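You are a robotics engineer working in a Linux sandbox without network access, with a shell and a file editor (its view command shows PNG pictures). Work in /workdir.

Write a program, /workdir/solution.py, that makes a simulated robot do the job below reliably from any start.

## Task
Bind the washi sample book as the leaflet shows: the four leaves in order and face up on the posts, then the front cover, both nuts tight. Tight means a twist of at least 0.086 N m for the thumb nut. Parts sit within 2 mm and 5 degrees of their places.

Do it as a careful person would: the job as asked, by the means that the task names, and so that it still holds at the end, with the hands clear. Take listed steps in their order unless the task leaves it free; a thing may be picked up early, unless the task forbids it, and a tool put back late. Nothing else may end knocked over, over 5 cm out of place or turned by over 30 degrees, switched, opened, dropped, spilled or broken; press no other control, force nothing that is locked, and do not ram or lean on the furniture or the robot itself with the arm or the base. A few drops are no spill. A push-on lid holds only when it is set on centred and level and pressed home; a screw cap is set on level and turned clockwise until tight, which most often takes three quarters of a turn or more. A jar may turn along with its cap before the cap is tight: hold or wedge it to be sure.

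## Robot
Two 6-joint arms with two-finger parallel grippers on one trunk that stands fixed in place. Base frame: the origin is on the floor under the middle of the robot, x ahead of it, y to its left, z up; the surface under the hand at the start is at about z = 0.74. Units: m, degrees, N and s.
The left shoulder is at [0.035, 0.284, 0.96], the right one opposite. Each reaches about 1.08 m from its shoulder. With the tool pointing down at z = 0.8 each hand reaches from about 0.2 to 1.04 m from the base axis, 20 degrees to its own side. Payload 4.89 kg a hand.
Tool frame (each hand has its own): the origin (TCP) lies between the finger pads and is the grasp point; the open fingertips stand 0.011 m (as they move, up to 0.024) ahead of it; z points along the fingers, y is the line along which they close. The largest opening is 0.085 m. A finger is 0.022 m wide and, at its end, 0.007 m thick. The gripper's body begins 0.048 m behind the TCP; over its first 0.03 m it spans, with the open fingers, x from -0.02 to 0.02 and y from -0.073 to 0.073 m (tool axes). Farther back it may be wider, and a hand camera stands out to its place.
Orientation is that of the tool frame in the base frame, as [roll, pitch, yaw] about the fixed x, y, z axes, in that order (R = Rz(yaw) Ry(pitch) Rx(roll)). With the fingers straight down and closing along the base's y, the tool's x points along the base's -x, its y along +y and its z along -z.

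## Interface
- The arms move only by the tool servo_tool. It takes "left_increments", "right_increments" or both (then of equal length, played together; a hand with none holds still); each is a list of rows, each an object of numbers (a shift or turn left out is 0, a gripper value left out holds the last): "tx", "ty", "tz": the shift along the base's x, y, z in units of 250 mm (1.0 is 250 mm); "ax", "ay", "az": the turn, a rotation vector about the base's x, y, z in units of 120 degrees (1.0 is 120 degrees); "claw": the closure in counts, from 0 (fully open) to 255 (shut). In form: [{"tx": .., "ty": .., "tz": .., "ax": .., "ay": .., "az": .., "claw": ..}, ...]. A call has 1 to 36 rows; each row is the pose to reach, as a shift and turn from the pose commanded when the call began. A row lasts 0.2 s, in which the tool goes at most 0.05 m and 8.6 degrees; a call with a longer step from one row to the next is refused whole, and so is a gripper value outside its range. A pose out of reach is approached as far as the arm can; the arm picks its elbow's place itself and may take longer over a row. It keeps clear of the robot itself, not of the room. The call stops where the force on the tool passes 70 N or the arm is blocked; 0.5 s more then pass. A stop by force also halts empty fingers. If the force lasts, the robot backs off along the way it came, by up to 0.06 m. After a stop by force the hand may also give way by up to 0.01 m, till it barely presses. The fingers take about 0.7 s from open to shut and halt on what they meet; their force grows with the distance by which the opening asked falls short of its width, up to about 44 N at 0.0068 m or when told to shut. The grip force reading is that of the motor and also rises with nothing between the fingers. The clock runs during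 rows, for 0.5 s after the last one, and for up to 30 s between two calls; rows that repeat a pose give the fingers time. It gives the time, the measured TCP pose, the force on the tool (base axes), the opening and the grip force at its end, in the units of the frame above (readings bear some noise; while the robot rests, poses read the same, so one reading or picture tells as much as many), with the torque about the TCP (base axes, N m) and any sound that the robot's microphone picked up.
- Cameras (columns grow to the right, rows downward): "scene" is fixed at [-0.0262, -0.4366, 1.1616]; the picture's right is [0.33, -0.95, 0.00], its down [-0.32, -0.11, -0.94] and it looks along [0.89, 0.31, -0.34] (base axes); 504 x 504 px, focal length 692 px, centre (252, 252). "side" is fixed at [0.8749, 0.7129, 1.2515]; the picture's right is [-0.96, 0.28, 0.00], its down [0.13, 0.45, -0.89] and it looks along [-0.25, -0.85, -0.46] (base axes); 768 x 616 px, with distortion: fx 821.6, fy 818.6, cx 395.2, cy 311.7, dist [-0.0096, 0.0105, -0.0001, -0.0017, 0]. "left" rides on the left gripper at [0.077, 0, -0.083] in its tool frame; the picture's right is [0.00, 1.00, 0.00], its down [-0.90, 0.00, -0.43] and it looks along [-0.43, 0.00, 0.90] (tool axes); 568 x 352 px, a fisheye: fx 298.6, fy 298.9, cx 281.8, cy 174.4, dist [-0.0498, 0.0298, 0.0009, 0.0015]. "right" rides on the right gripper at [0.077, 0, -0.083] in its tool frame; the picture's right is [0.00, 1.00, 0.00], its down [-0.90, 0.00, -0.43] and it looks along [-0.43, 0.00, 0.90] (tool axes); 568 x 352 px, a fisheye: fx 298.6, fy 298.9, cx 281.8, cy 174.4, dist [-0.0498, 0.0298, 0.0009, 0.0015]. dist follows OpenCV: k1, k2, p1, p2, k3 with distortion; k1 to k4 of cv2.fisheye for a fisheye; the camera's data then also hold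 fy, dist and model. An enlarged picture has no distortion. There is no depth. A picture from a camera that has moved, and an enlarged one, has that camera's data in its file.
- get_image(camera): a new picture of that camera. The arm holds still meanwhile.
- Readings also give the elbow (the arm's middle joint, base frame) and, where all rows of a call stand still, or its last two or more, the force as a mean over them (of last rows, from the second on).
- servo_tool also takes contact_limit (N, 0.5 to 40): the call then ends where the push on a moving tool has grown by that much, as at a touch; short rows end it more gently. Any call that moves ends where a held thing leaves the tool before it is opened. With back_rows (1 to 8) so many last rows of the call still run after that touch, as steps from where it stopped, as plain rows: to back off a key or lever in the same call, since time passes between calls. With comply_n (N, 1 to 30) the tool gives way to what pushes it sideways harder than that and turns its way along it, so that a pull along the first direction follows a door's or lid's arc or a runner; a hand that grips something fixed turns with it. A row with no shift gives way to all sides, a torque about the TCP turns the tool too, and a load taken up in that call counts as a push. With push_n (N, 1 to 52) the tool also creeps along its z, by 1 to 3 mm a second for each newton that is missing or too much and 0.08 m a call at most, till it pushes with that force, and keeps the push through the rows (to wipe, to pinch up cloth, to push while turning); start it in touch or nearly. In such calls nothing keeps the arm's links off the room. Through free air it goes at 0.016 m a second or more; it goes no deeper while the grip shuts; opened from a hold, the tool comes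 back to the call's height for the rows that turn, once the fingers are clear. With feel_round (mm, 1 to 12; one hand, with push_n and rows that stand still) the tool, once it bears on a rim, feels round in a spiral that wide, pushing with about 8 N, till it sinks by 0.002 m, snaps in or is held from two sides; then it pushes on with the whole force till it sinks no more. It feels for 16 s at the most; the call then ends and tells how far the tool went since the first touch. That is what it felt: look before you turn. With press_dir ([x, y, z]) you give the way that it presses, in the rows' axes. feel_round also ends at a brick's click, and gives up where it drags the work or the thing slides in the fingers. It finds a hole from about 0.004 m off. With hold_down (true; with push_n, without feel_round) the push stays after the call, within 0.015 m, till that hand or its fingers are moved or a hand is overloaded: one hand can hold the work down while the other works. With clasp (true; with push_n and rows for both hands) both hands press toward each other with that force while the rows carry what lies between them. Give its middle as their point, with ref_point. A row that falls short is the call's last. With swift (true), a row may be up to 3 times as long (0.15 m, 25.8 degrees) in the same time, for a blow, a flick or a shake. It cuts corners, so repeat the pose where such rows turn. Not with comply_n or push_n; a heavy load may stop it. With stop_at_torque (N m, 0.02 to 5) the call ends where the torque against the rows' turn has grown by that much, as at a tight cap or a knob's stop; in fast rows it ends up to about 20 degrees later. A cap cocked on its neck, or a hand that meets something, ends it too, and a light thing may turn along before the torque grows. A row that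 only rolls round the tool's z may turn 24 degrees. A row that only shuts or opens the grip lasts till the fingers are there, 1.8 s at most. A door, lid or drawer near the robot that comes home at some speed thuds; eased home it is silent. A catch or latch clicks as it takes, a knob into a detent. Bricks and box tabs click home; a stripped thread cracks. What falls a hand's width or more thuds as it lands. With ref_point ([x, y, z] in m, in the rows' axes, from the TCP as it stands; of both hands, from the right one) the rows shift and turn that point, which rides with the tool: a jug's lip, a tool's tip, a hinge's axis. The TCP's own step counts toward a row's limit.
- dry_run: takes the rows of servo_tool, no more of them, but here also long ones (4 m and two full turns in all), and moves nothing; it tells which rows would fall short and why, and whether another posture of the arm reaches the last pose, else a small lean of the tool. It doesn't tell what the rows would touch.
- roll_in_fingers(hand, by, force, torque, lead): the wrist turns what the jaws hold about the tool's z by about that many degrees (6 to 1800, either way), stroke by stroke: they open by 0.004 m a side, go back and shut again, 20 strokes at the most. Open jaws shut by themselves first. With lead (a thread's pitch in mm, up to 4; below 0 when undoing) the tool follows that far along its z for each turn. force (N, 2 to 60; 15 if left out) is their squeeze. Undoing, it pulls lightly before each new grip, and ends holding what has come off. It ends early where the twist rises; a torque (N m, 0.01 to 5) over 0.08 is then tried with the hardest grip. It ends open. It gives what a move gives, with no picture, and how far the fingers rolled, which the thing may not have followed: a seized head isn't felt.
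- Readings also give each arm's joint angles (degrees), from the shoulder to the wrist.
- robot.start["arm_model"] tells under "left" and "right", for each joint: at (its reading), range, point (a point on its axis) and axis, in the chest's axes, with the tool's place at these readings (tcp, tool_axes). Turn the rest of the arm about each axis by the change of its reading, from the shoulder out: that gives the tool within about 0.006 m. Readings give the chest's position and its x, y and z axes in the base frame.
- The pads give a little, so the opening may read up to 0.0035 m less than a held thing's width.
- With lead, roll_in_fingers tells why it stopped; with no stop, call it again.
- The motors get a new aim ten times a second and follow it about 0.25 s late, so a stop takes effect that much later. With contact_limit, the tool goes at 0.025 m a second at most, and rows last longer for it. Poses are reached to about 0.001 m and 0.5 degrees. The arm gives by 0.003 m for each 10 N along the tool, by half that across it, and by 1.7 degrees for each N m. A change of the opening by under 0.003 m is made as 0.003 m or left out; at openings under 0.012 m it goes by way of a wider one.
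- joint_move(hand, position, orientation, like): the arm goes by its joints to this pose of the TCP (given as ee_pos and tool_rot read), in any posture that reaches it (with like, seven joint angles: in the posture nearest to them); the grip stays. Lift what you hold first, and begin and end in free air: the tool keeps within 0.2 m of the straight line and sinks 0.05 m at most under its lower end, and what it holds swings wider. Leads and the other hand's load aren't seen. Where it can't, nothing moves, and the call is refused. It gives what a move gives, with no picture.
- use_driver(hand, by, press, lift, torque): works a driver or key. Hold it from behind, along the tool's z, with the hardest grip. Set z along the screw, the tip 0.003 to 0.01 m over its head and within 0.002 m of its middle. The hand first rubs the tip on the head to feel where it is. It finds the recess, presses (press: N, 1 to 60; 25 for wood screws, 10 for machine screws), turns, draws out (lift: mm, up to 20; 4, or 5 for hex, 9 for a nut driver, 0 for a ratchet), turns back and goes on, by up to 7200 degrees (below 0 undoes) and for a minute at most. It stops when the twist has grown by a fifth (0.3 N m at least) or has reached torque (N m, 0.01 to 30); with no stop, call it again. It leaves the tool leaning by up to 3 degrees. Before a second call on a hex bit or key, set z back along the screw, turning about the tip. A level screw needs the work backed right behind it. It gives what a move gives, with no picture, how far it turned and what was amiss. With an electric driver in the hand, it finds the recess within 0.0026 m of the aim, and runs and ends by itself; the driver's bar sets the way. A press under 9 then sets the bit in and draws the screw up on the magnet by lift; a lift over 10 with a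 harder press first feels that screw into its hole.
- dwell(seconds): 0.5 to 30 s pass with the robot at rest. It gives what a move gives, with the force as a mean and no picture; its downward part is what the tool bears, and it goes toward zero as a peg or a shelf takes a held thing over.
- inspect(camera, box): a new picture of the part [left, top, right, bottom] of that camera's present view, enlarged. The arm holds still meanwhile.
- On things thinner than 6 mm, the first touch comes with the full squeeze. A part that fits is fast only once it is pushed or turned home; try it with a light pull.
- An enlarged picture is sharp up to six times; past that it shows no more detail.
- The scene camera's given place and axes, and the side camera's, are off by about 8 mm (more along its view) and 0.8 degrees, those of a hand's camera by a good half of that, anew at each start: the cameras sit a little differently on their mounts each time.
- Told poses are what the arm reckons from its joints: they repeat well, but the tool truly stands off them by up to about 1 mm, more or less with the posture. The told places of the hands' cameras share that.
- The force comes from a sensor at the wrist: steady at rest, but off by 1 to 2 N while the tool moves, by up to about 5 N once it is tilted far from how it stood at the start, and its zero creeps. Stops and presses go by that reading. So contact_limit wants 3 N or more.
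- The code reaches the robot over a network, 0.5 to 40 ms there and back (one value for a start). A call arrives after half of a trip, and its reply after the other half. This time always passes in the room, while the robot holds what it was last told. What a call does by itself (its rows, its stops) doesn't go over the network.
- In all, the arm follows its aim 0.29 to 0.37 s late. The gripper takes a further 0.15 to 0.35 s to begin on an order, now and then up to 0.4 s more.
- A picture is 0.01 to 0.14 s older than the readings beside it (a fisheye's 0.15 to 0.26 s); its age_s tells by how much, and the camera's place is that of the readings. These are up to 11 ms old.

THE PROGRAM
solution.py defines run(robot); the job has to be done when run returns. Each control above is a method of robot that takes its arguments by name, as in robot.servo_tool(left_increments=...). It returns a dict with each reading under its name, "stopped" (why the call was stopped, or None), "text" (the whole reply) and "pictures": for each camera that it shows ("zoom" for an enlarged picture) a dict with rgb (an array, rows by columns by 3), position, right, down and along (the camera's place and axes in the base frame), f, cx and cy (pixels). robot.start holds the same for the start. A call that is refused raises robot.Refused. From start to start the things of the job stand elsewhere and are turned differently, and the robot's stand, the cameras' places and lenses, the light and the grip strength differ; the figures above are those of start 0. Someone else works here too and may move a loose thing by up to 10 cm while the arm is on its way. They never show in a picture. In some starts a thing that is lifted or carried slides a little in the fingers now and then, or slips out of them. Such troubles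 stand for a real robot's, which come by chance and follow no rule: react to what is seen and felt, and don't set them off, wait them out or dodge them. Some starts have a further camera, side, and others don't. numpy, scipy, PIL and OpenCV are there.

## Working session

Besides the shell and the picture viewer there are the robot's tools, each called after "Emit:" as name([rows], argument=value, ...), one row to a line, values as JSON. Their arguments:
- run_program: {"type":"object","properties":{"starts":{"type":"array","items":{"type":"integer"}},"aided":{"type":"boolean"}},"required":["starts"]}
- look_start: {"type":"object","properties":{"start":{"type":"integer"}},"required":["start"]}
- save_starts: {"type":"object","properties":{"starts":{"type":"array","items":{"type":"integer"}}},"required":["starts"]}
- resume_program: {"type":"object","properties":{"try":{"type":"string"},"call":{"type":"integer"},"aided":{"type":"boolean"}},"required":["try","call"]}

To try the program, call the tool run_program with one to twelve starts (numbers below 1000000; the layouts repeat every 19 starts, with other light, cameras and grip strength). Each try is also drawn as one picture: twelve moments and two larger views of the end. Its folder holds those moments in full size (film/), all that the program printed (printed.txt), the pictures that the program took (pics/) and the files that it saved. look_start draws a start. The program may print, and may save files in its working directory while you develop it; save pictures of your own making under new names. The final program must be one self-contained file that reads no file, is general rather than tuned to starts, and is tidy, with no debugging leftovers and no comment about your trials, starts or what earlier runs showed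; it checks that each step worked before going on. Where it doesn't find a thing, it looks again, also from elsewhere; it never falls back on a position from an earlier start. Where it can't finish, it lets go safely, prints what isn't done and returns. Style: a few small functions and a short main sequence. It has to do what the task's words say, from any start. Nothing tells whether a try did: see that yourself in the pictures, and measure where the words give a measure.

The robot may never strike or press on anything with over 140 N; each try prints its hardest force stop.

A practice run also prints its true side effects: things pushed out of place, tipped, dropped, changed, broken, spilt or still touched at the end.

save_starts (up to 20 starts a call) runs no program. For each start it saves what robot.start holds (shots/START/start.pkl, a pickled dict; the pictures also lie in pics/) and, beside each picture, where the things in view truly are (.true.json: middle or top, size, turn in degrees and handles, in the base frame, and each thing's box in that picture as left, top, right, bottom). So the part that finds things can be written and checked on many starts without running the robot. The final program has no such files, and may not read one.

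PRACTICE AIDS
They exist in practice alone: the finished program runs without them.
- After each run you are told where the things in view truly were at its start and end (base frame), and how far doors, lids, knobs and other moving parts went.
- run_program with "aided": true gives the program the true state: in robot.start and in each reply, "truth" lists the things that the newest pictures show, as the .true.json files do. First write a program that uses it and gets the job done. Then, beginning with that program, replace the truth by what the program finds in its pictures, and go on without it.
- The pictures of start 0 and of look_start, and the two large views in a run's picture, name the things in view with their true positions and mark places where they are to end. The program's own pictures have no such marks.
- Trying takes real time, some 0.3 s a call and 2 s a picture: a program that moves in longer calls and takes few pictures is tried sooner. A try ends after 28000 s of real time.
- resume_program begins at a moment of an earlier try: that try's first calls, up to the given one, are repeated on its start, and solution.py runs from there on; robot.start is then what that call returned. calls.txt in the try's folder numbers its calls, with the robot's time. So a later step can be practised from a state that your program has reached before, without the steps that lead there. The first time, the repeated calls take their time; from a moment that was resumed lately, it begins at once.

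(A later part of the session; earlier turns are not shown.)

```bash
cd /workdir && cat src/b_view.py src/c_vision.py
```

```text
class View:
    """A picture with the pose of its camera."""

    def __init__(self, picture, pose):
        self.picture, self.pose = picture, pose
        self.rgb = cv2.GaussianBlur(np.asarray(picture["rgb"], np.float32), (0, 0), 0.7)

    def project(self, points, camera=None):
        camera = self.pose if camera is None else camera
        local = (np.asarray(points, float) - camera[:3, 3]) @ camera[:3, :3]
        flat = local[..., :2] / np.maximum(local[..., 2:], 1e-4)
        picture = self.picture
        if picture.get("model") == "fisheye":
            radius = np.maximum(np.linalg.norm(flat, axis=-1, keepdims=True), 1e-9)
            angle = np.arctan(radius)
            flat = flat / radius * angle * np.polyval([*picture["dist"][3::-1], 1], angle ** 2)
        return flat * [picture["f"], picture.get("fy", picture["f"])] + [picture["cx"] - 0.5, picture["cy"] - 0.5]

    def holds(self, pixels):
        height, width = self.rgb.shape[:2]
        return np.all((pixels >= 1) & (pixels <= [width - 2, height - 2]), axis=-1)

    def colours(self, pixels):
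        table = np.clip(pixels, -9, 9999).astype(np.float32).reshape(-1, pixels.shape[-2], 2)
        found = cv2.remap(self.rgb, table, None, cv2.INTER_LINEAR, borderMode=cv2.BORDER_REPLICATE)
        return found.reshape(*pixels.shape[:-1], 3)

    def plan(self, plane, half, step):
        """The picture redrawn on a plane, with columns along its x and rows along its y."""
        size = 2 * round(half / step) + 1
        ticks = (np.arange(2 * size) - size + 0.5) * step / 2
        x, y = np.meshgrid(ticks, ticks)
        pixels = self.project(apply(plane, np.dstack([x, y, 0 * x])))
        fine = np.where(self.holds(pixels)[..., None], self.colours(pixels), np.float32(MAT_COLOUR))
        return cv2.resize(fine, (size, size), interpolation=cv2.INTER_AREA)


# ---------------------------------------------------------------- seeing parts in pictures

FREE, LEVEL = 0.05, 1e-6  # how far a fit may tilt a part (rad)


def solve(residuals, guess, spread, scale, rounds=4):
    """Robust least squares; spread tells how far each unknown may be expected to lie from zero."""
    guess, stiffness = np.array(guess, float), 1 / np.square(spread)
    for _ in range(rounds):
        errors = residuals(guess)
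        slopes = np.column_stack([(residuals(guess + nudge) - errors) / 1e-6 for nudge in 1e-6 * np.eye(len(guess))])
        weights = 1 / (scale + errors ** 2 / scale) ** 2
        guess -= np.linalg.solve(slopes.T @ (weights[:, None] * slopes) + np.diag(stiffness),
                                 slopes.T @ (weights * errors) + stiffness * guess)
    return guess


def likeness(colours, own):
    """1 for the colour own, also in some shade, and 0 for a clearly different one."""
    change = np.log(colours + 15) - np.log(own + 15)
    shade = change.mean(-1)
    return np.exp(-np.square(change - shade[..., None]).sum(-1) / 0.25 ** 2 - (shade / 0.55) ** 2)


def cluttered(view, points):
    """At which points a picture shows something else than the bare mat."""
    change = np.log(view.colours(view.project(points)) + 15) - np.log(np.add(MAT_COLOUR, 15))
    shade = change.mean(-1)
    return (np.linalg.norm(change - shade[..., None], axis=-1) > 0.25) & (shade > -0.4) | (shade > 0.9)


def find_mat(views, plane):
    """The work mat's pose on a plane: where the pictures get lighter outward all along its outline."""
    step, ticks = 5 * MM, range(-600, 601, 5)
    points = apply(plane, grid(ticks, ticks)).reshape(len(ticks), -1, 3).swapaxes(0, 1)
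    rises = 0
    for view in views:
        pixels = view.project(points)
        light = cv2.GaussianBlur(np.log(view.colours(pixels).mean(-1) + 15), (0, 0), 1.2)
        rises += np.clip(np.gradient(light), -0.1, 0.1) * view.holds(pixels)
    outflow = np.gradient(rises[0], axis=0) + np.gradient(rises[1], axis=1)
    size, middle, peaks = np.round(MAT_SIZE / step).astype(int) + 1, len(ticks) // 2, []
    for angle in range(180):
        turned = cv2.warpAffine(outflow, cv2.getRotationMatrix2D((middle, middle), angle, 1), outflow.shape)
        _, score, _, (column, row) = cv2.minMaxLoc(cv2.blur(turned, size.tolist(), borderType=cv2.BORDER_CONSTANT))
        peaks.append((score, frame(yaw=angle) @ frame(((column - middle) * step, (row - middle) * step, 0))))
    return plane @ max(peaks, key=lambda peak: peak[0])[1]


class Edges:
    """Where a picture shows a part's own colour to end, within reach of its outline at a pose."""

    def __init__(self, view, part, pose, reach):
        pixels = view.project(apply(pose, part.points))
        along = unit(view.project(apply(pose, part.points + 1e-4 * np.cross(part.normals, [0, 0, 1]))) - pixels)
        across = along[:, ::-1] * [1, -1]
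        gain = ((view.project(apply(pose, part.points + 1e-4 * part.normals)) - pixels) * across).sum(1) / 1e-4
        across *= np.sign(gain)[:, None]
        span = np.clip(reach * abs(gain), 2, 70)
        steps = np.arange(-np.ceil(span.max()) - 3, np.ceil(span.max()) + 3.1, 0.5)
        lines = pixels[:, None] + steps[:, None] * across[:, None]
        colours = sum(view.colours(lines + shift * along[:, None]) for shift in (-1.5, 0, 1.5)) / 3
        own = likeness(colours, np.median(view.colours(view.project(apply(pose, part.plain))), axis=0))
        rise = np.linalg.norm(colours[:, 8:-4] - colours[:, 4:-8], axis=-1)
        inside, outside, steps = own[:, :-12], own[:, 12:], steps[6:-6]
        peak = (rise >= np.roll(rise, 1, 1)) & (rise >= np.roll(rise, -1, 1)) & (abs(steps) < span[:, None])
        merit = peak * np.sqrt(rise) * (part.round or np.minimum(4 * inside, 1) * (inside > 1.3 * outside))
        rows, best = np.arange(len(pixels)), np.clip(merit.argmax(1), 1, len(steps) - 2)
        before, top, after = (rise[rows, best + k] for k in (-1, 0, 1))
        offset = steps[best] + np.clip(0.25 * (after - before) / np.maximum(2 * top - before - after, 1e-6), -0.5, 0.5)
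        found = (merit[rows, best] > 2) & view.holds(pixels)
        self.view, self.points, self.side = view, part.points[found], part.side[found]
        self.pixels, self.across = (pixels + offset[:, None] * across)[found], across[found]
        self.scale, self.gain = np.maximum(span[found] / 4, 0.7), abs(gain[found])

    def errors(self, pose, camera=None):
        return ((self.view.project(apply(pose, self.points), camera) - self.pixels) * self.across).sum(1)


def fit(view, part, pose, reach=4 * MM, rise=5 * MM, lean=FREE):
    """Moves a part's pose onto its edges. Also gives the share of each side of its outline that was seen."""
    change = np.zeros(6)
    for span in (reach, reach * 0.7, reach / 2, reach / 4, 0.7 * MM, 0.5 * MM):
        edges = Edges(view, part, pose @ screw(change), max(span, 0.5 * MM))
        change = solve(lambda x: edges.errors(pose @ screw(x)), change, [0.02, 0.02, rise, lean, lean, 0.2], edges.scale)
    pose = pose @ screw(change)
    close = abs(edges.errors(pose)) < np.maximum(0.3 * MM * edges.gain, 0.8)
    return pose, np.bincount(edges.side[close], minlength=part.side.max() + 1) / np.bincount(part.side)


def features(rgb):
    red, green, blue = np.moveaxis(rgb, -1, 0)
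    return np.dstack([(red + green + blue) / 3, red - green, (red + green) / 2 - blue]).astype(np.float32)


def match(plan, drawing):
    """Normalised correlation of a drawing with each place of a plan."""
    pattern = drawing - drawing.mean((0, 1))
    height, width = pattern.shape[:2]
    product = cv2.matchTemplate(plan, pattern / np.linalg.norm(pattern), cv2.TM_CCORR)
    variance = (cv2.blur(plan ** 2, (width, height)) - cv2.blur(plan, (width, height)) ** 2).sum(-1)
    variance = variance[height // 2:, width // 2:][:product.shape[0], :product.shape[1]]
    return product / np.sqrt((np.maximum(variance, 0) + 100) * height * width)


def search(view, part, plane, half, count=4):
    """The poses on a plane, up to half from its origin, where the picture is most like the part."""
    step = 1 * MM if part.round else 3 * MM
    drawing = features(part.drawing(step))
    plan = features(view.plan(plane, half + np.linalg.norm(part.extent), step))
    size = len(plan)
    peaks = []
    for angle in [0] if part.round else range(0, 360, 5):
        turn = cv2.getRotationMatrix2D((size // 2, size // 2), angle, 1)
        scores = match(cv2.warpAffine(plan, turn, (size, size)), drawing)
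        rows, columns = np.nonzero((scores > 0.5) & (scores == cv2.dilate(scores, np.ones((9, 9)))))
        for row, column in zip(rows, columns):
            at = (np.array([column - scores.shape[1] // 2, row - scores.shape[0] // 2, 0])) * step
            peaks.append((scores[row, column], plane @ frame(yaw=angle) @ frame(at)))
    poses = []
    for _, pose in sorted(peaks, key=lambda peak: -peak[0]):
        if len(poses) < count and all(np.linalg.norm(pose[:3, 3] - p[:3, 3]) > part.width / 2 for p in poses):
            poses.append(pose)
    return poses


def resemblance(view, part, pose):
    """The best correlation with the part's drawing close to a pose, either way round."""
    step = 1 * MM if part.round else 2 * MM
    drawing = features(part.drawing(step))
    plan = features(view.plan(pose, part.extent[0] + 4 * step, step))
    plan = plan[(len(plan) - len(drawing)) // 2 - 4:][:len(drawing) + 8]
    return max(match(plan, drawing).max(), match(plan[::-1, ::-1].copy(), drawing).max())


def recognised(view, part, pose):
    rivals = [resemblance(view, other, pose) - 0.03 for other in [BACK, *LEAFLET_ORDER] if other is not part]
    return resemblance(view, part, pose) > max(0.62, *rivals)


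def outlined(shares):
    """Whether enough of a part's outline was seen to trust its pose."""
    return np.sort(shares[:4])[-3:].min() > 0.5


def sharpest(view, points, normals, half):
    """The level shift of an outline that lays it on the picture's edges, and how clearly it beats other shifts."""
    def sharpness(shifts):
        inner, outer = (view.colours(view.project(points + side * 0.17 * MM * normals + shifts[:, None])) for side in (-1, 1))
        return np.sqrt(np.linalg.norm(outer - inner, axis=-1)).mean(1)

    best, margin = np.zeros(3), None
    for span, step in ((half, 0.2 * MM), (0.25 * MM, 0.05 * MM)):
        ticks = np.arange(-span, span + step / 2, step)
        shifts = best + [(x, y, 0) for x in ticks for y in ticks]
        scores = sharpness(shifts)
        best = shifts[scores.argmax()]
        margin = margin or scores.max() / np.median(scores)
    return best, margin


def find_post(view, tip, length, half=2.4 * MM):
    """Where the tip of a post is that is expected at tip and stands out by length, and how clearly it shows."""
    away = frame(tip, np.degrees(np.arctan2(*(tip - view.pose[:3, 3])[1::-1])))
    outline = [(x, y, 0, nx, ny, 0) for x, y, nx, ny in rim((0, 0), 1.5, 24)]
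    outline += [(x, y, -1.5, nx, ny, 0) for x, y, nx, ny in rim((0, 0), 2.5, 32) if nx > -0.01]
    outline += [(0, 2.5 * side, -z, 0, side, 0) for side in (-1, 1) for z in np.linspace(1.5, length / MM, 10)]
    outline = np.array(outline)
    shift, margin = sharpest(view, apply(away, outline[:, :3] * MM), outline[:, 3:] @ away[:3, :3].T, half)
    return tip + shift, margin


def fit_nut(view, guess):
    """The pose of a standing nut close to a guess, and the shares of its rim and bore that were seen."""
    shift, _ = sharpest(view, apply(guess, NUT.points), NUT.normals @ guess[:3, :3].T, 4 * MM)
    return fit(view, NUT, frame(shift) @ guess, reach=0.8 * MM)


def brassy(colours):
    red, green, blue = np.moveaxis(colours, -1, 0)
    return (blue < 0.45 * red) & (green > 0.55 * red) & (green < 0.85 * red)


def lying_nut(view, floor, half):
    """The pose of a nut that lies on its side, or None. From above, its knurling shows as fine parallel grooves."""
    step = 0.2 * MM
    plane = lifted(floor, 0.85 * NUT.width)
    plan = view.plan(plane, half, step)
    light = np.log(plan[..., 0] + 15)
    fine = light - cv2.medianBlur(light, 5)
    slope = cv2.Sobel(fine, -1, 1, 0) + 1j * cv2.Sobel(fine, -1, 0, 1)
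    grain = np.where(brassy(cv2.blur(plan, (5, 5))), -slope ** 2 / (abs(slope) ** 2 + 0.05 ** 2), 0)
    grain = cv2.GaussianBlur(np.dstack([grain.real, grain.imag]), (0, 0), 3 * MM / step) @ [1, 1j]
    log("  grooves %.2f" % abs(grain).max())  #D
    if abs(grain).max() < 0.22:
        return None
    _, patches = cv2.connectedComponents(np.uint8(abs(grain) > 0.55 * abs(grain).max()))
    rows, columns = np.nonzero(patches == patches.flat[abs(grain).argmax()])
    at = np.array([columns.mean() - len(plan) // 2, rows.mean() - len(plan) // 2, 0]) * step
    middle = plane @ frame(at, np.angle(grain[rows, columns].sum(), deg=True) / 2)
    collar = grid([-5, -5.5, -6, -6.5], range(-4, 5)) - [0, 0, 2 * MM]
    log("  collar", [brassy(view.colours(view.project(apply(pose, collar)))).mean() for pose in (middle, middle @ frame(yaw=180))])  #D
    middle = max(middle, middle @ frame(yaw=180), key=lambda pose: brassy(view.colours(view.project(apply(pose, collar)))).sum())
    return lifted(middle, -0.35 * NUT.width) @ frame((KNURL / 2, 0, 0), 0, 90)


def nuts_below(view, floor, half):
    """The nuts that a picture from straight above shows on a floor. A standing one may be upside down."""
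    nuts = [pose for pose in search(view, BORE, lifted(floor, NUT.thickness), half) if resemblance(view, BORE, pose) > 0.56]
    lying = lying_nut(view, floor, half)
    log("  below", [fmt(p) for p in nuts], fmt(lying))  #D
    if lying is not None and all(distance(lying, nut) > 0.8 * NUT.width for nut in nuts):
        nuts.append(lying)
    return nuts
```

```bash
cd /workdir && cat src/d_hand.py src/e_desk.py
```

```text
# ---------------------------------------------------------------- the hands

PARKS = {"left": (0.42, 0.40, 1.02), "right": (0.38, -0.40, 1.02)}
FIRST_JOINTS = {"left": (0.06, 0.42, 0.96), "right": (0.06, -0.42, 0.96)}
WRIST, FULL_REACH, FULL_TWIST = 0.2419, 0.808, 168
MAT_GUESS = 0.748
CARRY = 32 * MM
WIDE, PLAY, SQUEEZE = 85 * MM, 12 * MM, 3.5 * MM


def downward(at, yaw):
    """A tool pose with the fingers down and the camera toward yaw."""
    return frame(at, yaw, 0, 180)


def finger_length(gap):
    """How far the fingertips stand ahead of the TCP."""
    return np.interp(gap / MM, [8, 18, 32, 50, 65, 85], [24.2, 24.3, 23.6, 21.2, 18.0, 11.4]) * MM


def fingertips(gap):
    return np.array([[x * 11 * MM, y * gap / 2, finger_length(gap)] for x in (-1, 1) for y in (-1, 1)])


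class Hand:
    """An arm with its gripper and camera. pose is where the tool is, aim where it was sent."""

    def __init__(self, robot, side):
        self.robot, self.side = robot, side
        self.read(robot.start)
        self.aim, self.asked = self.pose, WIDE
        picture = robot.start["pictures"][side]
        camera = frame(picture["position"])
        camera[:3, :3] = Rotation.from_matrix(np.c_[picture["right"], picture["down"], picture["along"]]).as_matrix()
        self.lens, self.mount = View(picture, camera), inverse(self.pose) @ camera
        self.mat, self.stop = MAT_GUESS, ""
        self.held = self.home = None

    def read(self, reply):
        roll, pitch, yaw = reply[self.side + "_tool_rot"]
        self.pose = frame(reply[self.side + "_ee_pos"], yaw, pitch, roll)
        self.gap = reply[self.side + "_finger_gap"]
        self.reply = reply  #D

    def level(self, pose, height):
        """A pose laid level at a height over the mat, as this arm reckons it."""
        return frame((*pose[:2, 3], self.mat + height), heading(pose))

    def clearance(self, pose):
        """How high the fingertips are over the mat at a pose of the tool."""
        return apply(pose, fingertips(self.gap))[:, 2].min() - self.mat

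    def posture(self, pose):
        """How far the arm stretches for a pose, its bearing, and the last joint's twist."""
        offset = 0.134 if self.side == "left" else -0.134
        wrist = pose[:3, 3] - WRIST * pose[:3, 2] - FIRST_JOINTS[self.side]
        bearing = np.arctan2(wrist[1], wrist[0]) + np.arcsin(offset / max(np.hypot(*wrist[:2]), 0.14))
        across = np.array([-np.sin(bearing), np.cos(bearing), 0])
        reach = np.linalg.norm(wrist - 0.1 * unit(np.cross(pose[:3, 2], across)) + offset * across)
        return reach, np.degrees(bearing), wrapped(heading(pose) - 180 - np.degrees(bearing))

    def twisted(self, at, twist):
        """The downward pose at a point that gives the last joint this twist."""
        return downward(at, self.posture(downward(at, 0))[1] + 180 + twist)

    def strain(self, poses):
        """Grows toward the arm's limits, and is over 1 where a pose is beyond them."""
        postures = np.array([self.posture(pose) for pose in poses])
        return max(postures[:, 0].max() / FULL_REACH, 0.5 + 0.5 * abs(postures[:, 2]).max() / FULL_TWIST)

    def path(self, goal, pace):
        """Poses from the present aim to a goal. They turn the way that keeps the last joint in its range,
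        and come nearer to the robot where a leaning tool would swing the wrist out of reach."""
        turn = sum(self.posture(goal)[1:]) - sum(self.posture(self.aim)[1:])
        if abs(wrapped(turn)) < 4:
            turn = wrapped(turn)
        rest = Rotation.from_matrix(self.aim[:3, :3].T @ (frame(yaw=-turn) @ goal)[:3, :3]).as_rotvec()
        shift = goal[:3, 3] - self.aim[:3, 3]
        swing = WRIST * np.radians(max(tilt(self.aim), tilt(goal))) * np.radians(abs(turn))
        rows = max((np.linalg.norm(shift) + swing) / pace, (abs(turn) + np.degrees(np.linalg.norm(rest))) / 8.3)
        speeds = np.ones(1) if rows <= 1 else np.r_[1 / 3, 2 / 3, np.ones(int(rows)), 2 / 3, 1 / 3]
        poses, farthest = [], max(FULL_REACH, self.posture(self.aim)[0], self.posture(goal)[0])
        for share in np.cumsum(speeds) / speeds.sum():
            pose = frame(yaw=share * turn) @ self.aim @ screw(np.r_[0, 0, 0, share * rest])
            pose[:3, 3] = self.aim[:3, 3] + share * shift
            reach, bearing, _ = self.posture(pose)
            pose[:3, 3] -= 1.2 * max(reach - farthest, 0) * frame(yaw=bearing)[:3, 0]
            poses.append(pose)
        return poses

    def play(self, poses, gap=None, **options):
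        """Goes through poses in one call; true if nothing stopped the hand."""
        rows = []
        for pose in poses:
            turn = Rotation.from_matrix(pose[:3, :3] @ self.aim[:3, :3].T).as_rotvec(degrees=True)
            values = np.r_[(pose[:3, 3] - self.aim[:3, 3]) / 0.25, turn / 120].tolist()
            rows.append(dict(zip(("tx", "ty", "tz", "ax", "ay", "az"), values)))
        if gap is not None:
            self.asked = gap
            rows[0]["claw"] = int(np.clip((85.2 - gap / MM) / 0.3345, 0, 255))
        reply = self.robot.servo_tool(**{self.side + "_increments": rows}, **options)
        self.read(reply)
        self.stop = reply["stopped"] or ""
        arrived = not self.stop and not any("out of reach" in key for key in reply)
        self.aim = poses[-1] if arrived else self.pose
        if not arrived: log("   STOP", self.side, reply["time"], self.stop[:110] or "SHORT", "off", (self.pose[:3, 3] - poses[-1][:3, 3]) / MM, sense(self))  #D
        return arrived

    def move(self, goal, gap=None, pace=45 * MM, rest=0, **options):
        poses = self.path(goal, pace) + [goal] * rest
        return all(self.play(poses[k:k + 36], gap, **options) for k in range(0, len(poses), 36))

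    def roll(self, degrees, step, lead=0.0, **options):
        """Turns clockwise about the tool's own axis, advancing by lead for each turn."""
        angles = np.linspace(0, degrees, int(abs(degrees) / step) + 2)[1:]
        return self.play([self.aim @ frame((0, 0, lead * angle / 360), angle) for angle in angles], **options)

    def rise(self, height, pace=45 * MM):
        """Goes straight up till the TCP is at least that high."""
        if self.aim[2, 3] < height:
            self.move(lifted(self.aim, height - self.aim[2, 3]), pace=pace)

    def lower(self, depth, pace=2 * MM):
        """Goes straight down; true if it met nothing on the way."""
        start = self.aim
        free = self.move(lifted(start, -depth), pace=pace, rest=1, contact_limit=3)
        if not free:
            self.aim = lifted(start, self.pose[2, 3] - start[2, 3])
        return free

    def set_gap(self, gap):
        self.play([self.aim] * 4, gap)

    def holding(self):
        return self.gap > self.asked + 1.5 * MM

    def take(self, place, width, home):
        """Closes on a part that lies between the fingers and lifts it; false if they did not close on it."""
        self.set_gap(width - SQUEEZE)
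        log("gripped", "nut" if width < 0.03 else "sheet", "%.1f" % ((self.gap - width) / MM), sense(self))  #D
        if abs(self.gap - width) > 1.8 * MM:
            self.set_gap(width + PLAY / 2)
            return False
        self.home, self.held = home, inverse(self.pose) @ place
        self.rise(self.aim[2, 3] + CARRY - self.clearance(self.pose), 10 * MM)
        return True

    def carry(self, goal):
        """Brings the held part to rest at a pose; true if it got there and is still in the fingers."""
        return self.holding() and self.move(goal @ inverse(self.held), pace=30 * MM, rest=2) and self.holding()

    def aim_load(self, goal):
        """Brings the held part to a pose and takes out the error with which the arm arrives."""
        self.carry(goal)
        for _ in range(3):
            error = (goal - self.pose @ self.held)[:3, 3]
            log("   aim", error / MM, "yaw %.2f" % wrapped(heading(goal) - heading(self.pose @ self.held)))  #D
            if np.linalg.norm(error[:2]) < 0.5 * MM:
                break
            self.move(frame(error * [1, 1, 0]) @ self.aim, rest=1)

    def let_go(self):
        self.set_gap(min(self.gap + PLAY, WIDE))

    def put_back(self):
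        """Sets down what the hand still holds where it belongs, and goes clear."""
        if self.holding():
            self.rise(self.aim[2, 3] + CARRY + 10 * MM - self.clearance(self.pose), 10 * MM)
            self.carry(self.level(self.home, CARRY + 20 * MM))
        if self.holding():
            self.lower((self.pose @ self.held)[2, 3] - self.home[2, 3], 3 * MM)
            self.let_go()
        self.rise(self.mat + 0.08)

    def park(self):
        if np.linalg.norm(self.aim[:3, 3] - PARKS[self.side]) > 0.02:
            self.rise(self.mat + 0.11)
            self.move(downward(PARKS[self.side], 180))

    def look(self, points=None):
        """A picture by the hand's camera, enlarged round the points if some are given."""
        if points is None:
            picture = self.robot.get_image(camera=self.side)["pictures"][self.side]
        else:
            pixels = self.lens.project(points, self.pose @ self.mount)
            size = np.array(self.lens.rgb.shape[1::-1])
            low = np.clip(pixels.min(0) - 14, 0, size - 40)
            box = np.r_[low, np.clip(pixels.max(0) + 14, low + 40, size)].astype(int).tolist()
            picture = self.robot.inspect(camera=self.side, box=box)["pictures"]["zoom"]
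        keep(self, picture)  #D
        return View(picture, self.pose @ self.mount)


# ---------------------------------------------------------------- finding things

WORK_MIDDLE = (0.65, 0, 0)
VIEWPOINTS = [("left", (0.70, 0.12, 1.02), 135), ("right", (0.52, -0.08, 1.02), 135),
              ("left", (0.62, 0.02, 1.04), 200), ("right", (0.46, -0.20, 1.04), 180),
              ("left", (0.72, 0.20, 1.00), 100), ("right", (0.50, 0.00, 1.02), 240)]
TIPPINGS = [(0, 0), (0, -16), (0, 16), (-8, 0), (8, 0)]
ATTEMPTS = 12


class Unfinished(Exception):
    pass


class Desk:
    """The hands, and what is known of the things before them. book is the back cover's pose."""

    def __init__(self, robot):
        self.hands = {side: Hand(robot, side) for side in ("left", "right")}
        self.surveys, self.fresh = [], []
        self.mat = self.book = None
        self.bound, self.homes = [BACK], {}

    def height(self):
        """How high the top of the stack is over the mat."""
        return sum(part.thickness for part in self.bound)

    def travel(self, hand, goal, gap=WIDE):
        """Brings an empty hand to rest at a pose over the work, with the other one out of its way."""
        self.hands["left" if hand.side == "right" else "right"].park()
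        hand.rise(min(goal[2, 3], hand.mat + 0.06))
        hand.move(goal, gap, rest=2)

    def survey(self):
        """A wide picture from the next viewpoint. It also serves to place the mat."""
        side, at, yaw = VIEWPOINTS[len(self.surveys) % len(VIEWPOINTS)]
        hand = self.hands[side]
        self.travel(hand, downward(at, yaw))
        view = hand.look()
        self.surveys.append(view)
        self.fresh.insert(0, view)
        self.mat = find_mat(self.surveys[:len(VIEWPOINTS)], hand.level(frame(WORK_MIDDLE), 0))
        log("mat", fmt(self.mat))  #D
        return view

    def spot(self, view, part):
        """Where a wide picture shows a part. Only the mat counts, for the leaflet shows the parts too."""
        poses = search(view, part, lifted(self.mat, (3 if part is BACK else 11) * MM), np.linalg.norm(MAT_SIZE) / 2, 12)
        poses = [pose for pose in poses if np.all(abs((inverse(self.mat) @ pose)[:2, 3]) < MAT_SIZE / 2)]
        log("spot", part.name, [(fmt(p), round(float(resemblance(view, part, p)), 2)) for p in poses])  #D
        surroundings = (part.points + 12 * MM * part.normals)[part.side < 4]
        return [pose for pose in poses[:4] if (part.round or recognised(view, part, pose))
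                and cluttered(view, apply(pose, surroundings)).mean() < 0.8][:3 if part.round else 1]

    def sightings(self, part):
        """Rough poses of a part: from the wide pictures at hand, then from new ones taken elsewhere."""
        for view in self.fresh[:2]:
            yield from self.spot(view, part)
        for _ in VIEWPOINTS:
            yield from self.spot(self.survey(), part)


def either_way(back):
    """The two poses of the back cover that have the same outline."""
    return back, back @ frame((0, -8 * MM, 0), 180)


def post_contrast(view, back):
    """How much the places of the posts stand out from the back cover's colour."""
    shafts = HOLES[:, None] + np.outer(np.arange(2, 8), [0, 0, MM])
    plain = np.median(view.colours(view.project(apply(back, BACK.plain))), axis=0)
    return np.mean(1 - likeness(view.colours(view.project(apply(back, shafts))), plain))


def measure(view, part, guess, heights, tippings=(None,)):
    """A sheet's exact pose near a guess, or None. Its top is at about one of the heights, and it is tipped about
    as one of the tippings (pitch and roll) says; for None it is taken to be level."""
    starts = [pose for height in heights for pose in search(view, part, frame((*guess[:2, 3], height)), 25 * MM, 1)]
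    starts.sort(key=lambda pose: -resemblance(view, part, pose))
    best, best_share = None, 0.45
    for tipping, start in itertools.product(tippings, starts):
        pose, shares = fit(view, part, start @ frame((0, 0, 0), 0, *tipping or (0, 0)), lean=FREE if tipping else LEVEL)
        log("  measure", part.name, fmt(pose), shares, "like %.2f" % resemblance(view, part, pose), recognised(view, part, pose))  #D
        if outlined(shares) and shares.mean() > best_share and recognised(view, part, pose):
            best, best_share = pose, shares.mean()
        if best_share > 0.75:
            break
    return best


def see_book(desk, hand, view, guess):
    """Takes the book's pose from its top sheet and the tips of its posts; false if it is not near the guess."""
    top = measure(view, desk.bound[-1], guess, [hand.mat + desk.height()])
    if top is None or abs(top[2, 3] - hand.mat - desk.height()) > 3 * MM:
        return False
    if desk.bound[-1] is BACK:
        top = max(either_way(top), key=lambda pose: pose[:3, 0] @ desk.book[:3, 0])
    length = BACK.thickness + POST_HEIGHT - desk.height()
    tips = apply(levelled(top), HOLES + [0, 0, length])
    for tip in tips:
        found, margin = find_post(view, tip, length)
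        log("  post", (found - tip) / MM, "margin %.2f" % margin)  #D
        if margin > 1.5 and np.linalg.norm(found - tip) < 1.5 * MM:
            tip[:] = found
    spine = frame(tips.mean(0), np.degrees(np.arctan2(*(tips[1] - tips[0])[1::-1])))
    log("  book", fmt(desk.book), "->", fmt(spine @ frame(-HOLES.mean(0) - [0, 0, POST_HEIGHT])))  #D
    desk.book = spine @ frame(-HOLES.mean(0) - [0, 0, POST_HEIGHT])
    return True


def book_viewpoint(hand, book):
    """A tool pose from which the camera sees the whole book, clear of the fingers."""
    above = hand.level(book, 64 * MM)
    poses = [above @ downward((0, 0, 0), yaw) @ frame((-45 * MM, 0, 0)) for yaw in (-90, 90)]
    return min(poses, key=lambda pose: hand.strain([pose]))


def check_book(desk, guess):
    """Looks at the book with an empty hand; true if it is near the guess."""
    hand = min(desk.hands.values(), key=lambda hand: hand.strain([book_viewpoint(hand, guess)]))
    desk.travel(hand, book_viewpoint(hand, guess))
    return see_book(desk, hand, hand.look(apply(hand.level(guess, desk.height()), 1.3 * BACK.points)), guess)


def obstruction(desk, view, footprint):
    """0 where the fingers have room to go down on some points, and more the less room they have."""
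    to_posts = np.linalg.norm(footprint[:, None, :2] - apply(desk.book, HOLES)[:, :2], axis=-1)
    return cluttered(view, footprint).mean() + np.interp(to_posts.min() / MM, [6, 13], [1, 0])


def take_stock(desk):
    """When things may have moved: empties the hands, forgets the old wide pictures and finds the book again."""
    log("RECOVER")  #D
    for hand in desk.hands.values():
        hand.put_back()
    desk.fresh = []
    if not check_book(desk, desk.book):
        for guess in desk.spot(desk.survey(), desk.bound[-1]):
            if distance(guess, desk.book) < 0.15:
                check_book(desk, guess)


def calibrate(desk, hand, guess):
    """Finds how the camera sits on a hand, and how high the mat is, by looking at the back cover from three sides
    and touching it. Gives the cover's pose, or None."""
    seen, back = [], hand.level(guess, BACK.thickness)
    for twist in (-80, 0, 80):
        above = hand.twisted(apply(hand.level(back, 63 * MM), (0, -4 * MM, 0)), twist)
        desk.travel(hand, above @ frame((-20 * MM, -35 * MM, 0)) if twist else above)
        view = hand.look(apply(back, 1.2 * BACK.points))
        back = measure(view, BACK, back, back[2, 3] + np.array([0, -12, 12]) * MM, [(0, 0)])
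        if back is None:
            return None
        back = max(either_way(back), key=lambda pose: post_contrast(view, pose))
        seen.append(Edges(view, BACK, back, 0.5 * MM))
        if not twist:
            hand.set_gap(NUT.width)
            if hand.lower(60 * MM, 3 * MM):
                return None
            height = hand.pose[2, 3] - finger_length(NUT.width)
    start = frame((*back[:2, 3], height), heading(back))

    def errors(x):
        return np.concatenate([edges.errors(start @ screw(x[6:]), edges.view.pose @ screw(x[:6])) for edges in seen])

    x = np.zeros(12)
    for scale in (20, 5, 1, 0.5):
        x = solve(errors, x, [0.01] * 6 + [0.03, 0.03, 1e-7, 0.002, 0.002, 0.2], scale)
    log("calib", hand.side, x[:3] / MM, np.degrees(x[3:6]), fmt(start @ screw(x[6:])), np.percentile(abs(errors(x)), [50, 80, 95]))  #D
    if np.percentile(abs(errors(x)), 80) > 1.5:
        return None
    hand.mount, hand.mat = hand.mount @ screw(x[:6]), height - BACK.thickness
    return levelled(start @ screw(x[6:]))


def prepare(desk):
    for hand in desk.hands.values():
        backs = (calibrate(desk, hand, guess) for guess in desk.sightings(BACK))
        desk.book = next((back for back in backs if back is not None), None)
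        if desk.book is None:
            raise Unfinished("the back cover was not found")
    desk.fresh = []
```

```bash
cd /workdir && cat src/f_sheets.py src/g_nuts.py src/h_main.py
```

```text
# ---------------------------------------------------------------- putting sheets on the posts

BITE = 5 * MM
PUSH = 35 * MM


def sheet_grip(part, flip, lean, along):
    """The tool's pose in a sheet's frame: across its width, with the fingertips just below it."""
    tool = downward((0, 0, 0), flip) @ frame(pitch=lean)
    tips = apply(tool, fingertips(part.width))
    return frame((along * MM - tips[:, 0].mean(), 0, -BITE - tips[:, 2].min())) @ tool


def beside(desk, hand, grip):
    """Where to hold a sheet so that the camera shows it and the book together."""
    camera = grip @ hand.mount
    in_focus = camera[0, 3] - (camera[2, 3] + CARRY) * camera[0, 2] / camera[2, 2] + 8 * MM * np.sign(grip[0, 0])
    return hand.level(desk.book, CARRY + BITE) @ frame((-in_focus, -78 * MM, 0))


def lack_of_room(desk, hand, view, place, along):
    """0 where the fingers can go down on both sides of a sheet and past it."""
    footprint = apply(place, grid(range(along - 12, along + 13, 4), [-36, -33, -30, -27, 27, 30, 33, 36]))
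    return obstruction(desk, view, footprint) + 0.1 * (footprint[:, 2].min() < hand.mat + BITE + 1 * MM)


def plan_grip(desk, part, place, hands, view=None):
    """The hand and the grip that serve best both where a sheet lies and over the book.
    Where the fingers cannot go down past the sheet, the tool leans: their corners still bite its edges."""
    def cost(hand, flip, lean, along):
        grip = sheet_grip(part, flip, lean, along)
        stations = [hand.level(place, 0), hand.level(place, 60 * MM), desk.book, beside(desk, hand, grip)]
        strain = hand.strain([pose @ grip for pose in stations])
        upright = crowding[along] > 0.03 and abs(lean) < 18
        return (1000 * max(strain - 1, 0) + strain + abs(lean) / (20 if lean < 0 else 40) + abs(along) / 100
                + 5 * crowding[along] + 3 * upright)

    spots = [along for along in range(-52, 53, 13) if part.tab is None or abs(along - part.tab) > 29]
    crowding = {along: lack_of_room(desk, hands[0], view, place, along) if view else 0 for along in spots}
    choices = [(hand, flip, lean, along) for hand in hands for flip in (0, 180) for lean in range(-30, 31, 6) for along in spots]
    hand, *grip = min(choices, key=lambda choice: cost(*choice))
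    log("plan" if view else "preplan", part.name, hand.side, *grip, "%.2f" % cost(hand, *grip), np.array(list(crowding.values())))  #D
    return hand, sheet_grip(part, *grip)


def find_sheet(desk, part):
    """Brings a hand over a sheet; gives the hand, its picture and the sheet's pose."""
    for guess in desk.sightings(part):
        hand, grip = plan_grip(desk, part, guess, list(desk.hands.values()))
        desk.travel(hand, hand.level(guess, 57 * MM) @ grip)
        view = hand.look(apply(guess, 1.4 * part.points))
        place = measure(view, part, guess, hand.mat + np.array([16, 9, 2]) * MM, TIPPINGS)
        if place is not None:
            return hand, view, levelled(place) if tilt(place) < 1.5 else place
    raise Unfinished(f"the {part.name} was not found")


def pick_sheet(desk, hand, part, view, place, home):
    """Takes a sheet by its long edges; false if it lies so that the fingers do not get it."""
    on_rest = abs(apply(place, HOLES) - apply(home, HOLES)).max() < 6 * MM and place[2, 3] > hand.mat + 12 * MM
    roll = np.arcsin(place[2, 1])
    width = part.width * np.cos(roll) + part.thickness * abs(np.sin(roll))
    low_edge = lifted(place @ frame(roll=-np.degrees(roll)), -part.width / 2 * abs(np.sin(roll)))
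    tool = low_edge @ plan_grip(desk, part, low_edge, [hand], None if on_rest else view)[1]
    depth = CARRY - hand.clearance(tool)
    hand.move(lifted(tool, depth), width + (PLAY if on_rest else 7 * MM), rest=2)
    hand.lower(depth, 4 * MM)
    return hand.take(place, width, home)


def push_sheet(desk, hand, view, place):
    """Pushes a sheet that the fingers did not get, downhill or toward bare mat, by an edge that they can reach."""
    def cost(side):
        room = grid(range(-80, 81, 8), range(-42, 43, 6)) - PUSH * unit(side)
        room = room[np.any(abs(room[:, :2]) > [72 * MM, 27 * MM], axis=1)]
        return cluttered(view, apply(place, room)).sum() / 300 - 2 * place[2, :3] @ unit(side)

    for side in sorted([*grid([-70, 70], [0]), *grid([0], [-30, 25])], key=cost):
        way = -unit(place[:3, :3] @ side * [1, 1, 0])
        start = apply(place, side) - 16 * MM * way + [0, 0, finger_length(0) - 2.5 * MM]
        tool = min((downward(start, heading(place) + yaw) for yaw in range(0, 360, 90)), key=lambda pose: hand.strain([pose]))
        depth = CARRY - start[2] + finger_length(0) + hand.mat
        desk.travel(hand, lifted(tool, depth), 0)
        hand.lower(depth, 3 * MM)
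        log("PUSH", side / MM, "%.1f" % ((hand.pose[2, 3] - start[2]) / MM))  #D
        if hand.pose[2, 3] < start[2] + 1.5 * MM:
            hand.move(frame((PUSH + 5 * MM) * way) @ hand.aim, pace=5 * MM, contact_limit=15)
            return


def thread_sheet(desk, hand, part):
    """Lowers the held sheet over the posts and lets it go there; false if that did not work."""
    for nudge in (0, 0, 0.7 * MM, -0.7 * MM):
        askew = abs(hand.held[1, 2]) > np.sin(np.radians(7))
        if askew or not hand.carry(beside(desk, hand, inverse(hand.held))):
            return False
        sheet = hand.pose @ hand.held
        view = hand.look(np.r_[apply(sheet, part.points), apply(hand.level(desk.book, desk.height()), BACK.points)])
        sheet = measure(view, part, sheet, [sheet[2, 3]], TIPPINGS)
        if sheet is None or not see_book(desk, hand, view, desk.book):
            return False
        log("held", fmt(hand.held), "->", fmt(inverse(hand.pose) @ sheet))  #D
        hand.held = inverse(hand.pose) @ sheet
        if not hand.carry(lifted(desk.book, POST_HEIGHT + part.thickness + 10 * MM)):
            return False
        hand.aim_load(desk.book @ frame((0, nudge, POST_HEIGHT + part.thickness + 2.5 * MM)))
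        hand.lower(hand.clearance(hand.pose) - desk.height() - 1 * MM)
        below_tips = desk.book[2, 3] + POST_HEIGHT - (hand.pose @ hand.held)[2, 3] + part.thickness
        log("lowered", "%.1f" % (below_tips / MM), sense(hand))  #D
        if hand.holding() and below_tips > 1.8 * MM:
            hand.let_go()
            return True
        hand.rise(hand.aim[2, 3] + 12 * MM, 5 * MM)
    return False


def lies_on_stack(desk, hand, part, pose):
    if pose is None:
        return False
    error = inverse(hand.level(desk.book, desk.height() + part.thickness)) @ pose
    log("on stack?", fmt(error))  #D
    return np.linalg.norm(error[:2, 3]) < 5 * MM and abs(error[2, 3]) < 2 * MM and tilt(error) < 2 and abs(heading(error)) < 5


def see_bound(desk, hand, part):
    """Backs off from a sheet that was let go, and looks whether it has dropped into its place."""
    hand.move(lifted(hand.aim, 35 * MM), pace=15 * MM, rest=2)
    expected = hand.level(desk.book, desk.height() + part.thickness)
    view = hand.look(apply(expected, 1.1 * part.points))
    return lies_on_stack(desk, hand, part, measure(view, part, expected, [expected[2, 3]]))


def bind(desk, part):
    for _ in range(ATTEMPTS):
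        hand, view, place = find_sheet(desk, part)
        home = desk.homes.setdefault(part, place)
        if lies_on_stack(desk, hand, part, place):
            break
        if not pick_sheet(desk, hand, part, view, place, home):
            push_sheet(desk, hand, view, place)
        elif thread_sheet(desk, hand, part) and see_bound(desk, hand, part):
            break
        take_stock(desk)
    else:
        raise Unfinished(f"the {part.name} could not be put on the posts")
    desk.bound.append(part)


# ---------------------------------------------------------------- screwing on the nuts

NUT_BITE = 6.5 * MM
PITCH = 0.8 * MM
TIGHT = 0.125


def post_tip(desk, hole):
    return apply(desk.book, hole + [0, 0, POST_HEIGHT])


def places_on_cover(desk):
    return [desk.book @ frame(at) for at in grid([-45, 0, 45], [0])]


def over_nut(nut):
    """Where the TCP is when the fingers hold a nut by its upper part."""
    return nut[:3, 3] + [0, 0, finger_length(NUT.width) - NUT_BITE]


def see_nut(view, guess):
    """An upright nut's pose close to a guess, or None."""
    nut, shares = fit_nut(view, guess)
    log("  nut", fmt(guess), "->", fmt(nut), shares)  #D
    return nut if shares.min() > 0.6 else None


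def floor_under(desk, hand, pose):
    """The level frame under a pose: on the front cover, or else on the mat."""
    on_cover = np.all(abs((inverse(desk.book) @ pose)[:2, 3]) < [70 * MM, 26 * MM])
    return hand.level(frame(pose[:3, 3]), desk.height() if on_cover else 0)


def look_down(desk, hand, guess, other_post):
    """Looks at a place from straight above; gives the picture, and a nut that is not on the other post or None."""
    floor = floor_under(desk, hand, guess)
    desk.travel(hand, hand.twisted(floor[:3, 3] + [0, 0, 0.17], 0) @ frame(pitch=25) @ frame(-hand.mount[:3, 3]))
    view = hand.look(apply(floor, 4 * NUT.points))
    return view, next((nut for nut in nuts_below(view, floor, 35 * MM) if distance(nut, other_post) > 6 * MM), None)


def find_nut(desk, hole, suspects):
    """Looks for a nut for a post, first at the suspected places; gives the hand, its picture and the nut's pose."""
    other_post = desk.book @ frame(hole * [-1, 1, 1])
    for guess in itertools.chain(suspects, desk.sightings(NUT), places_on_cover(desk)):
        if distance(guess, other_post) < 14 * MM:
            continue
        hand = min(desk.hands.values(), key=lambda hand: hand.strain(
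            [hand.twisted(at, 0) for at in (guess[:3, 3], post_tip(desk, hole))] + [book_viewpoint(hand, desk.book)]))
        view, nut = look_down(desk, hand, guess, other_post)
        if nut is not None and distance(nut, guess) > 12 * MM:
            view, nut = look_down(desk, hand, nut, other_post)
        if nut is not None:
            return hand, view, nut
    raise Unfinished("no nut was found")


def axis_heading(nut):
    """Where the flat face of a lying nut looks."""
    return np.degrees(np.arctan2(nut[1, 2], nut[0, 2]))


def plan_nut_grip(desk, hand, view, nut):
    """Where the fingers have most room to take a nut. Gives the pose it would have standing, the tool's and its width."""
    def cost(yaw, width, offset):
        tool = downward(top, yaw) @ frame((offset * MM, 0, 0))
        beside_nut = np.outer([-1, 1], width / 2 / MM + np.array([4, 8, 12])).flat
        return (obstruction(desk, view, apply(tool, grid(range(-12, 13, 4), list(beside_nut))))
                + abs(hand.posture(tool)[2]) / 2000 + abs(offset) / 150 + (hand.strain([tool]) > 1))

    top = floor_under(desk, hand, nut @ frame((0, 0, -NUT.thickness / 2)))[:3, 3] + [0, 0, NUT.thickness]
    if tilt(nut) < 45:
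        ways = [(heading(hand.twisted(top, twist)), NUT.width) for twist in range(-165, 166, 15)]
    else:
        ways = [(axis_heading(nut) + 90 * k, NUT.thickness if k % 2 else NUT.width) for k in range(4)]
    yaw, width, offset = min(((*way, offset) for way in ways for offset in (0, -6, 6)), key=lambda choice: cost(*choice))
    log("nutgrip %.0f %.0f %d cost %.2f" % (yaw, width / MM, offset, cost(yaw, width, offset)))  #D
    return frame(top, yaw), downward(over_nut(frame(top)), yaw) @ frame((offset * MM, 0, 0)), width


def stands_upright(hand, nut):
    """Seen aslant, a nut's bore lies in the middle of its rim only if its flat face is up."""
    view = hand.look(apply(nut, 3 * NUT.points))
    return any(see_nut(view, lifted(nut, rise * MM)) is not None for rise in (0, 6, -6))


def pick_nut(hand, place, tool, width, home):
    hand.move(lifted(tool, 20 * MM), width + PLAY, rest=1)
    hand.lower(20 * MM, 5 * MM)
    return hand.take(place, width, home)


def tip_over(desk, nut, yaw):
    """Gives a nut that lies on its side or upside down a quarter turn toward upright."""
    def tool(height, yaw, lean):
        return (downward(middle + [0, 0, height], yaw) @ frame(pitch=lean)
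                @ frame((-3 * MM, 0, 1 * MM - finger_length(NUT.width))))

    lying = tilt(nut) > 45
    middle = apply(nut, (0, 0, -KNURL / 2 if lying else KNURL / 2 - NUT.thickness))
    grip = tool(0, axis_heading(nut) if lying else yaw, -30)
    hand, release = min(((hand, tool(CARRY, heading(hand.twisted(middle, twist)), 50))
                         for hand in desk.hands.values() for twist in (-90, 90)),
                        key=lambda choice: choice[0].strain([grip, choice[1]]))
    log("TIP", hand.side, fmt(nut), "%.2f" % hand.strain([grip, release]))  #D
    desk.travel(hand, lifted(grip, 30 * MM), NUT.width + PLAY)
    hand.lower(30 * MM, 4 * MM)
    if hand.take(frame(middle), NUT.width, frame(middle)) and hand.carry(release @ hand.held):
        hand.lower(hand.clearance(hand.pose), 3 * MM)
        hand.let_go()


def set_nut(desk, hand, hole):
    """Sets the held nut on a post and lets it go; gives its pose there, or None."""
    viewpoint = book_viewpoint(hand, desk.book)
    if not hand.carry(viewpoint @ hand.held):
        return None
    if not see_book(desk, hand, hand.look(apply(hand.level(desk.book, desk.height()), 1.3 * BACK.points)), desk.book):
        return None
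    tip, length = post_tip(desk, hole), BACK.thickness + POST_HEIGHT - desk.height()
    for _ in range(4):
        if not hand.carry(frame(tip, heading(viewpoint)) @ frame((-16 * MM, 0, NUT.thickness + 6 * MM))):
            return None
        view = hand.look(np.r_[apply(hand.pose @ hand.held, NUT.points), tip + NUT.points])
        nut, (found, margin) = see_nut(view, hand.pose @ hand.held), find_post(view, tip, length)
        log("  post", (found - tip) / MM, "margin %.2f" % margin)  #D
        if nut is None or margin < 1.4:
            return None
        tip = found
        hand.held = inverse(hand.pose) @ nut @ frame(yaw=heading(viewpoint) - heading(nut))
        log("held", fmt(hand.held))  #D
        hand.aim_load(frame(tip + [0, 0, NUT.thickness + 2.5 * MM], heading(viewpoint)))
        hand.lower(8 * MM, 1.5 * MM)
        nut = hand.pose @ hand.held
        sunk = tip[2] + NUT.thickness - nut[2, 3]
        log("set", "sunk %.2f" % (sunk / MM), (nut[:2, 3] - tip[:2]) / MM, sense(hand))  #D
        if hand.holding() and sunk > 1 * MM:
            hand.let_go()
            return nut
        hand.rise(hand.aim[2, 3] + 6 * MM)
    return None


def stroke(hand, nut, gap, press, degrees, step, torque):
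    """Turns a nut once by the wrist. The press keeps the book from turning along. True if the torque was reached."""
    hand.move(downward(over_nut(nut), heading(hand.aim)), rest=1)
    hand.set_gap(gap)
    hand.play([lifted(hand.aim, -press)] * 2)
    log("  pressed", fmt(hand.pose), sense(hand))  #D
    start = heading(hand.pose)  #D
    hand.roll(degrees, step, PITCH, stop_at_torque=torque)
    reached = "torque" in hand.stop
    log("  turned %.0f" % ((start - heading(hand.pose)) % 360), reached, fmt(hand.pose), sense(hand))  #D
    hand.play([hand.pose] * 4, NUT.width + PLAY)
    return reached


def screw_down(desk, hand, nut):
    """Runs a nut down its post and tightens it; true once it is seen to be seated and has twice borne the torque."""
    seat = hand.mat + desk.height() + NUT.thickness
    seated, proofs, misses = False, 0, 0
    for _ in range(24):
        hand.move(downward(over_nut(nut), heading(hand.aim)), NUT.width + PLAY)
        for twist in (155, 100, 45):
            hand.roll(hand.posture(hand.aim)[2] - twist, 23)
            hand.move(hand.aim, rest=1)
            seen = see_nut(hand.look(apply(nut, 1.3 * NUT.points)), levelled(nut))
            if seen is not None:
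                break
        if seen is None or tilt(seen) > 12:
            return False
        nut = seen
        log("nut over seat %.2f" % ((nut[2, 3] - seat) / MM), "seated", seated, "proofs", proofs)  #D
        if nut[2, 3] > seat + 1.5 * MM:
            seated, proofs = False, 0
        if proofs == 2:
            return True
        if not seated:
            seated = stroke(hand, nut, NUT.width - SQUEEZE, 4.5 * MM, twist + 150, 8.5, 0.06)
        elif stroke(hand, nut, 0, 7 * MM, 45, 3, TIGHT if misses < 4 else 0.85 * TIGHT):
            proofs += 1
        else:
            misses += 1
    return False


def fasten(desk, hole):
    """Screws a nut onto a post. A nut that has fallen over is first brought to a free place and set upright there."""
    suspects = []
    for _ in range(ATTEMPTS):
        hand, view, found = find_nut(desk, hole, suspects)
        place, tool, width = plan_nut_grip(desk, hand, view, found)
        home = desk.homes.setdefault(NUT, place)
        desk.travel(hand, lifted(tool, 35 * MM), 50 * MM)
        upright, on_post = tilt(found) < 45 and stands_upright(hand, place), None
        if not upright and distance(place, home) < 25 * MM:
            tip_over(desk, found, heading(place))
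        elif upright and distance(place, desk.book @ frame(hole)) < 4 * MM:
            on_post = lifted(place, 4 * MM)
        elif pick_nut(hand, place, tool, width, home) and upright:
            on_post = set_nut(desk, hand, hole)
        tight = on_post is not None and screw_down(desk, hand, on_post)
        last_place = hand.pose
        take_stock(desk)
        if tight:
            return
        suspects = [last_place, *places_on_cover(desk)] if upright else [home, place]
    raise Unfinished("a nut could not be screwed tight")


def run(robot):
    desk = Desk(robot)
    to_do = [f"the {part.name} on the posts" for part in LEAFLET_ORDER] + ["the first nut", "the second nut"]
    try:
        prepare(desk)
        for part in LEAFLET_ORDER:
            bind(desk, part)
            to_do.pop(0)
        for hole in HOLES:
            fasten(desk, hole)
            to_do.pop(0)
        print("The book is bound and both nuts are tight.")
    except (Unfinished, robot.Refused) as trouble:
        print(f"Stopped: {trouble}. Not done: {', '.join(to_do)}.")
    for hand in desk.hands.values():
        hand.put_back()
        hand.park()
```

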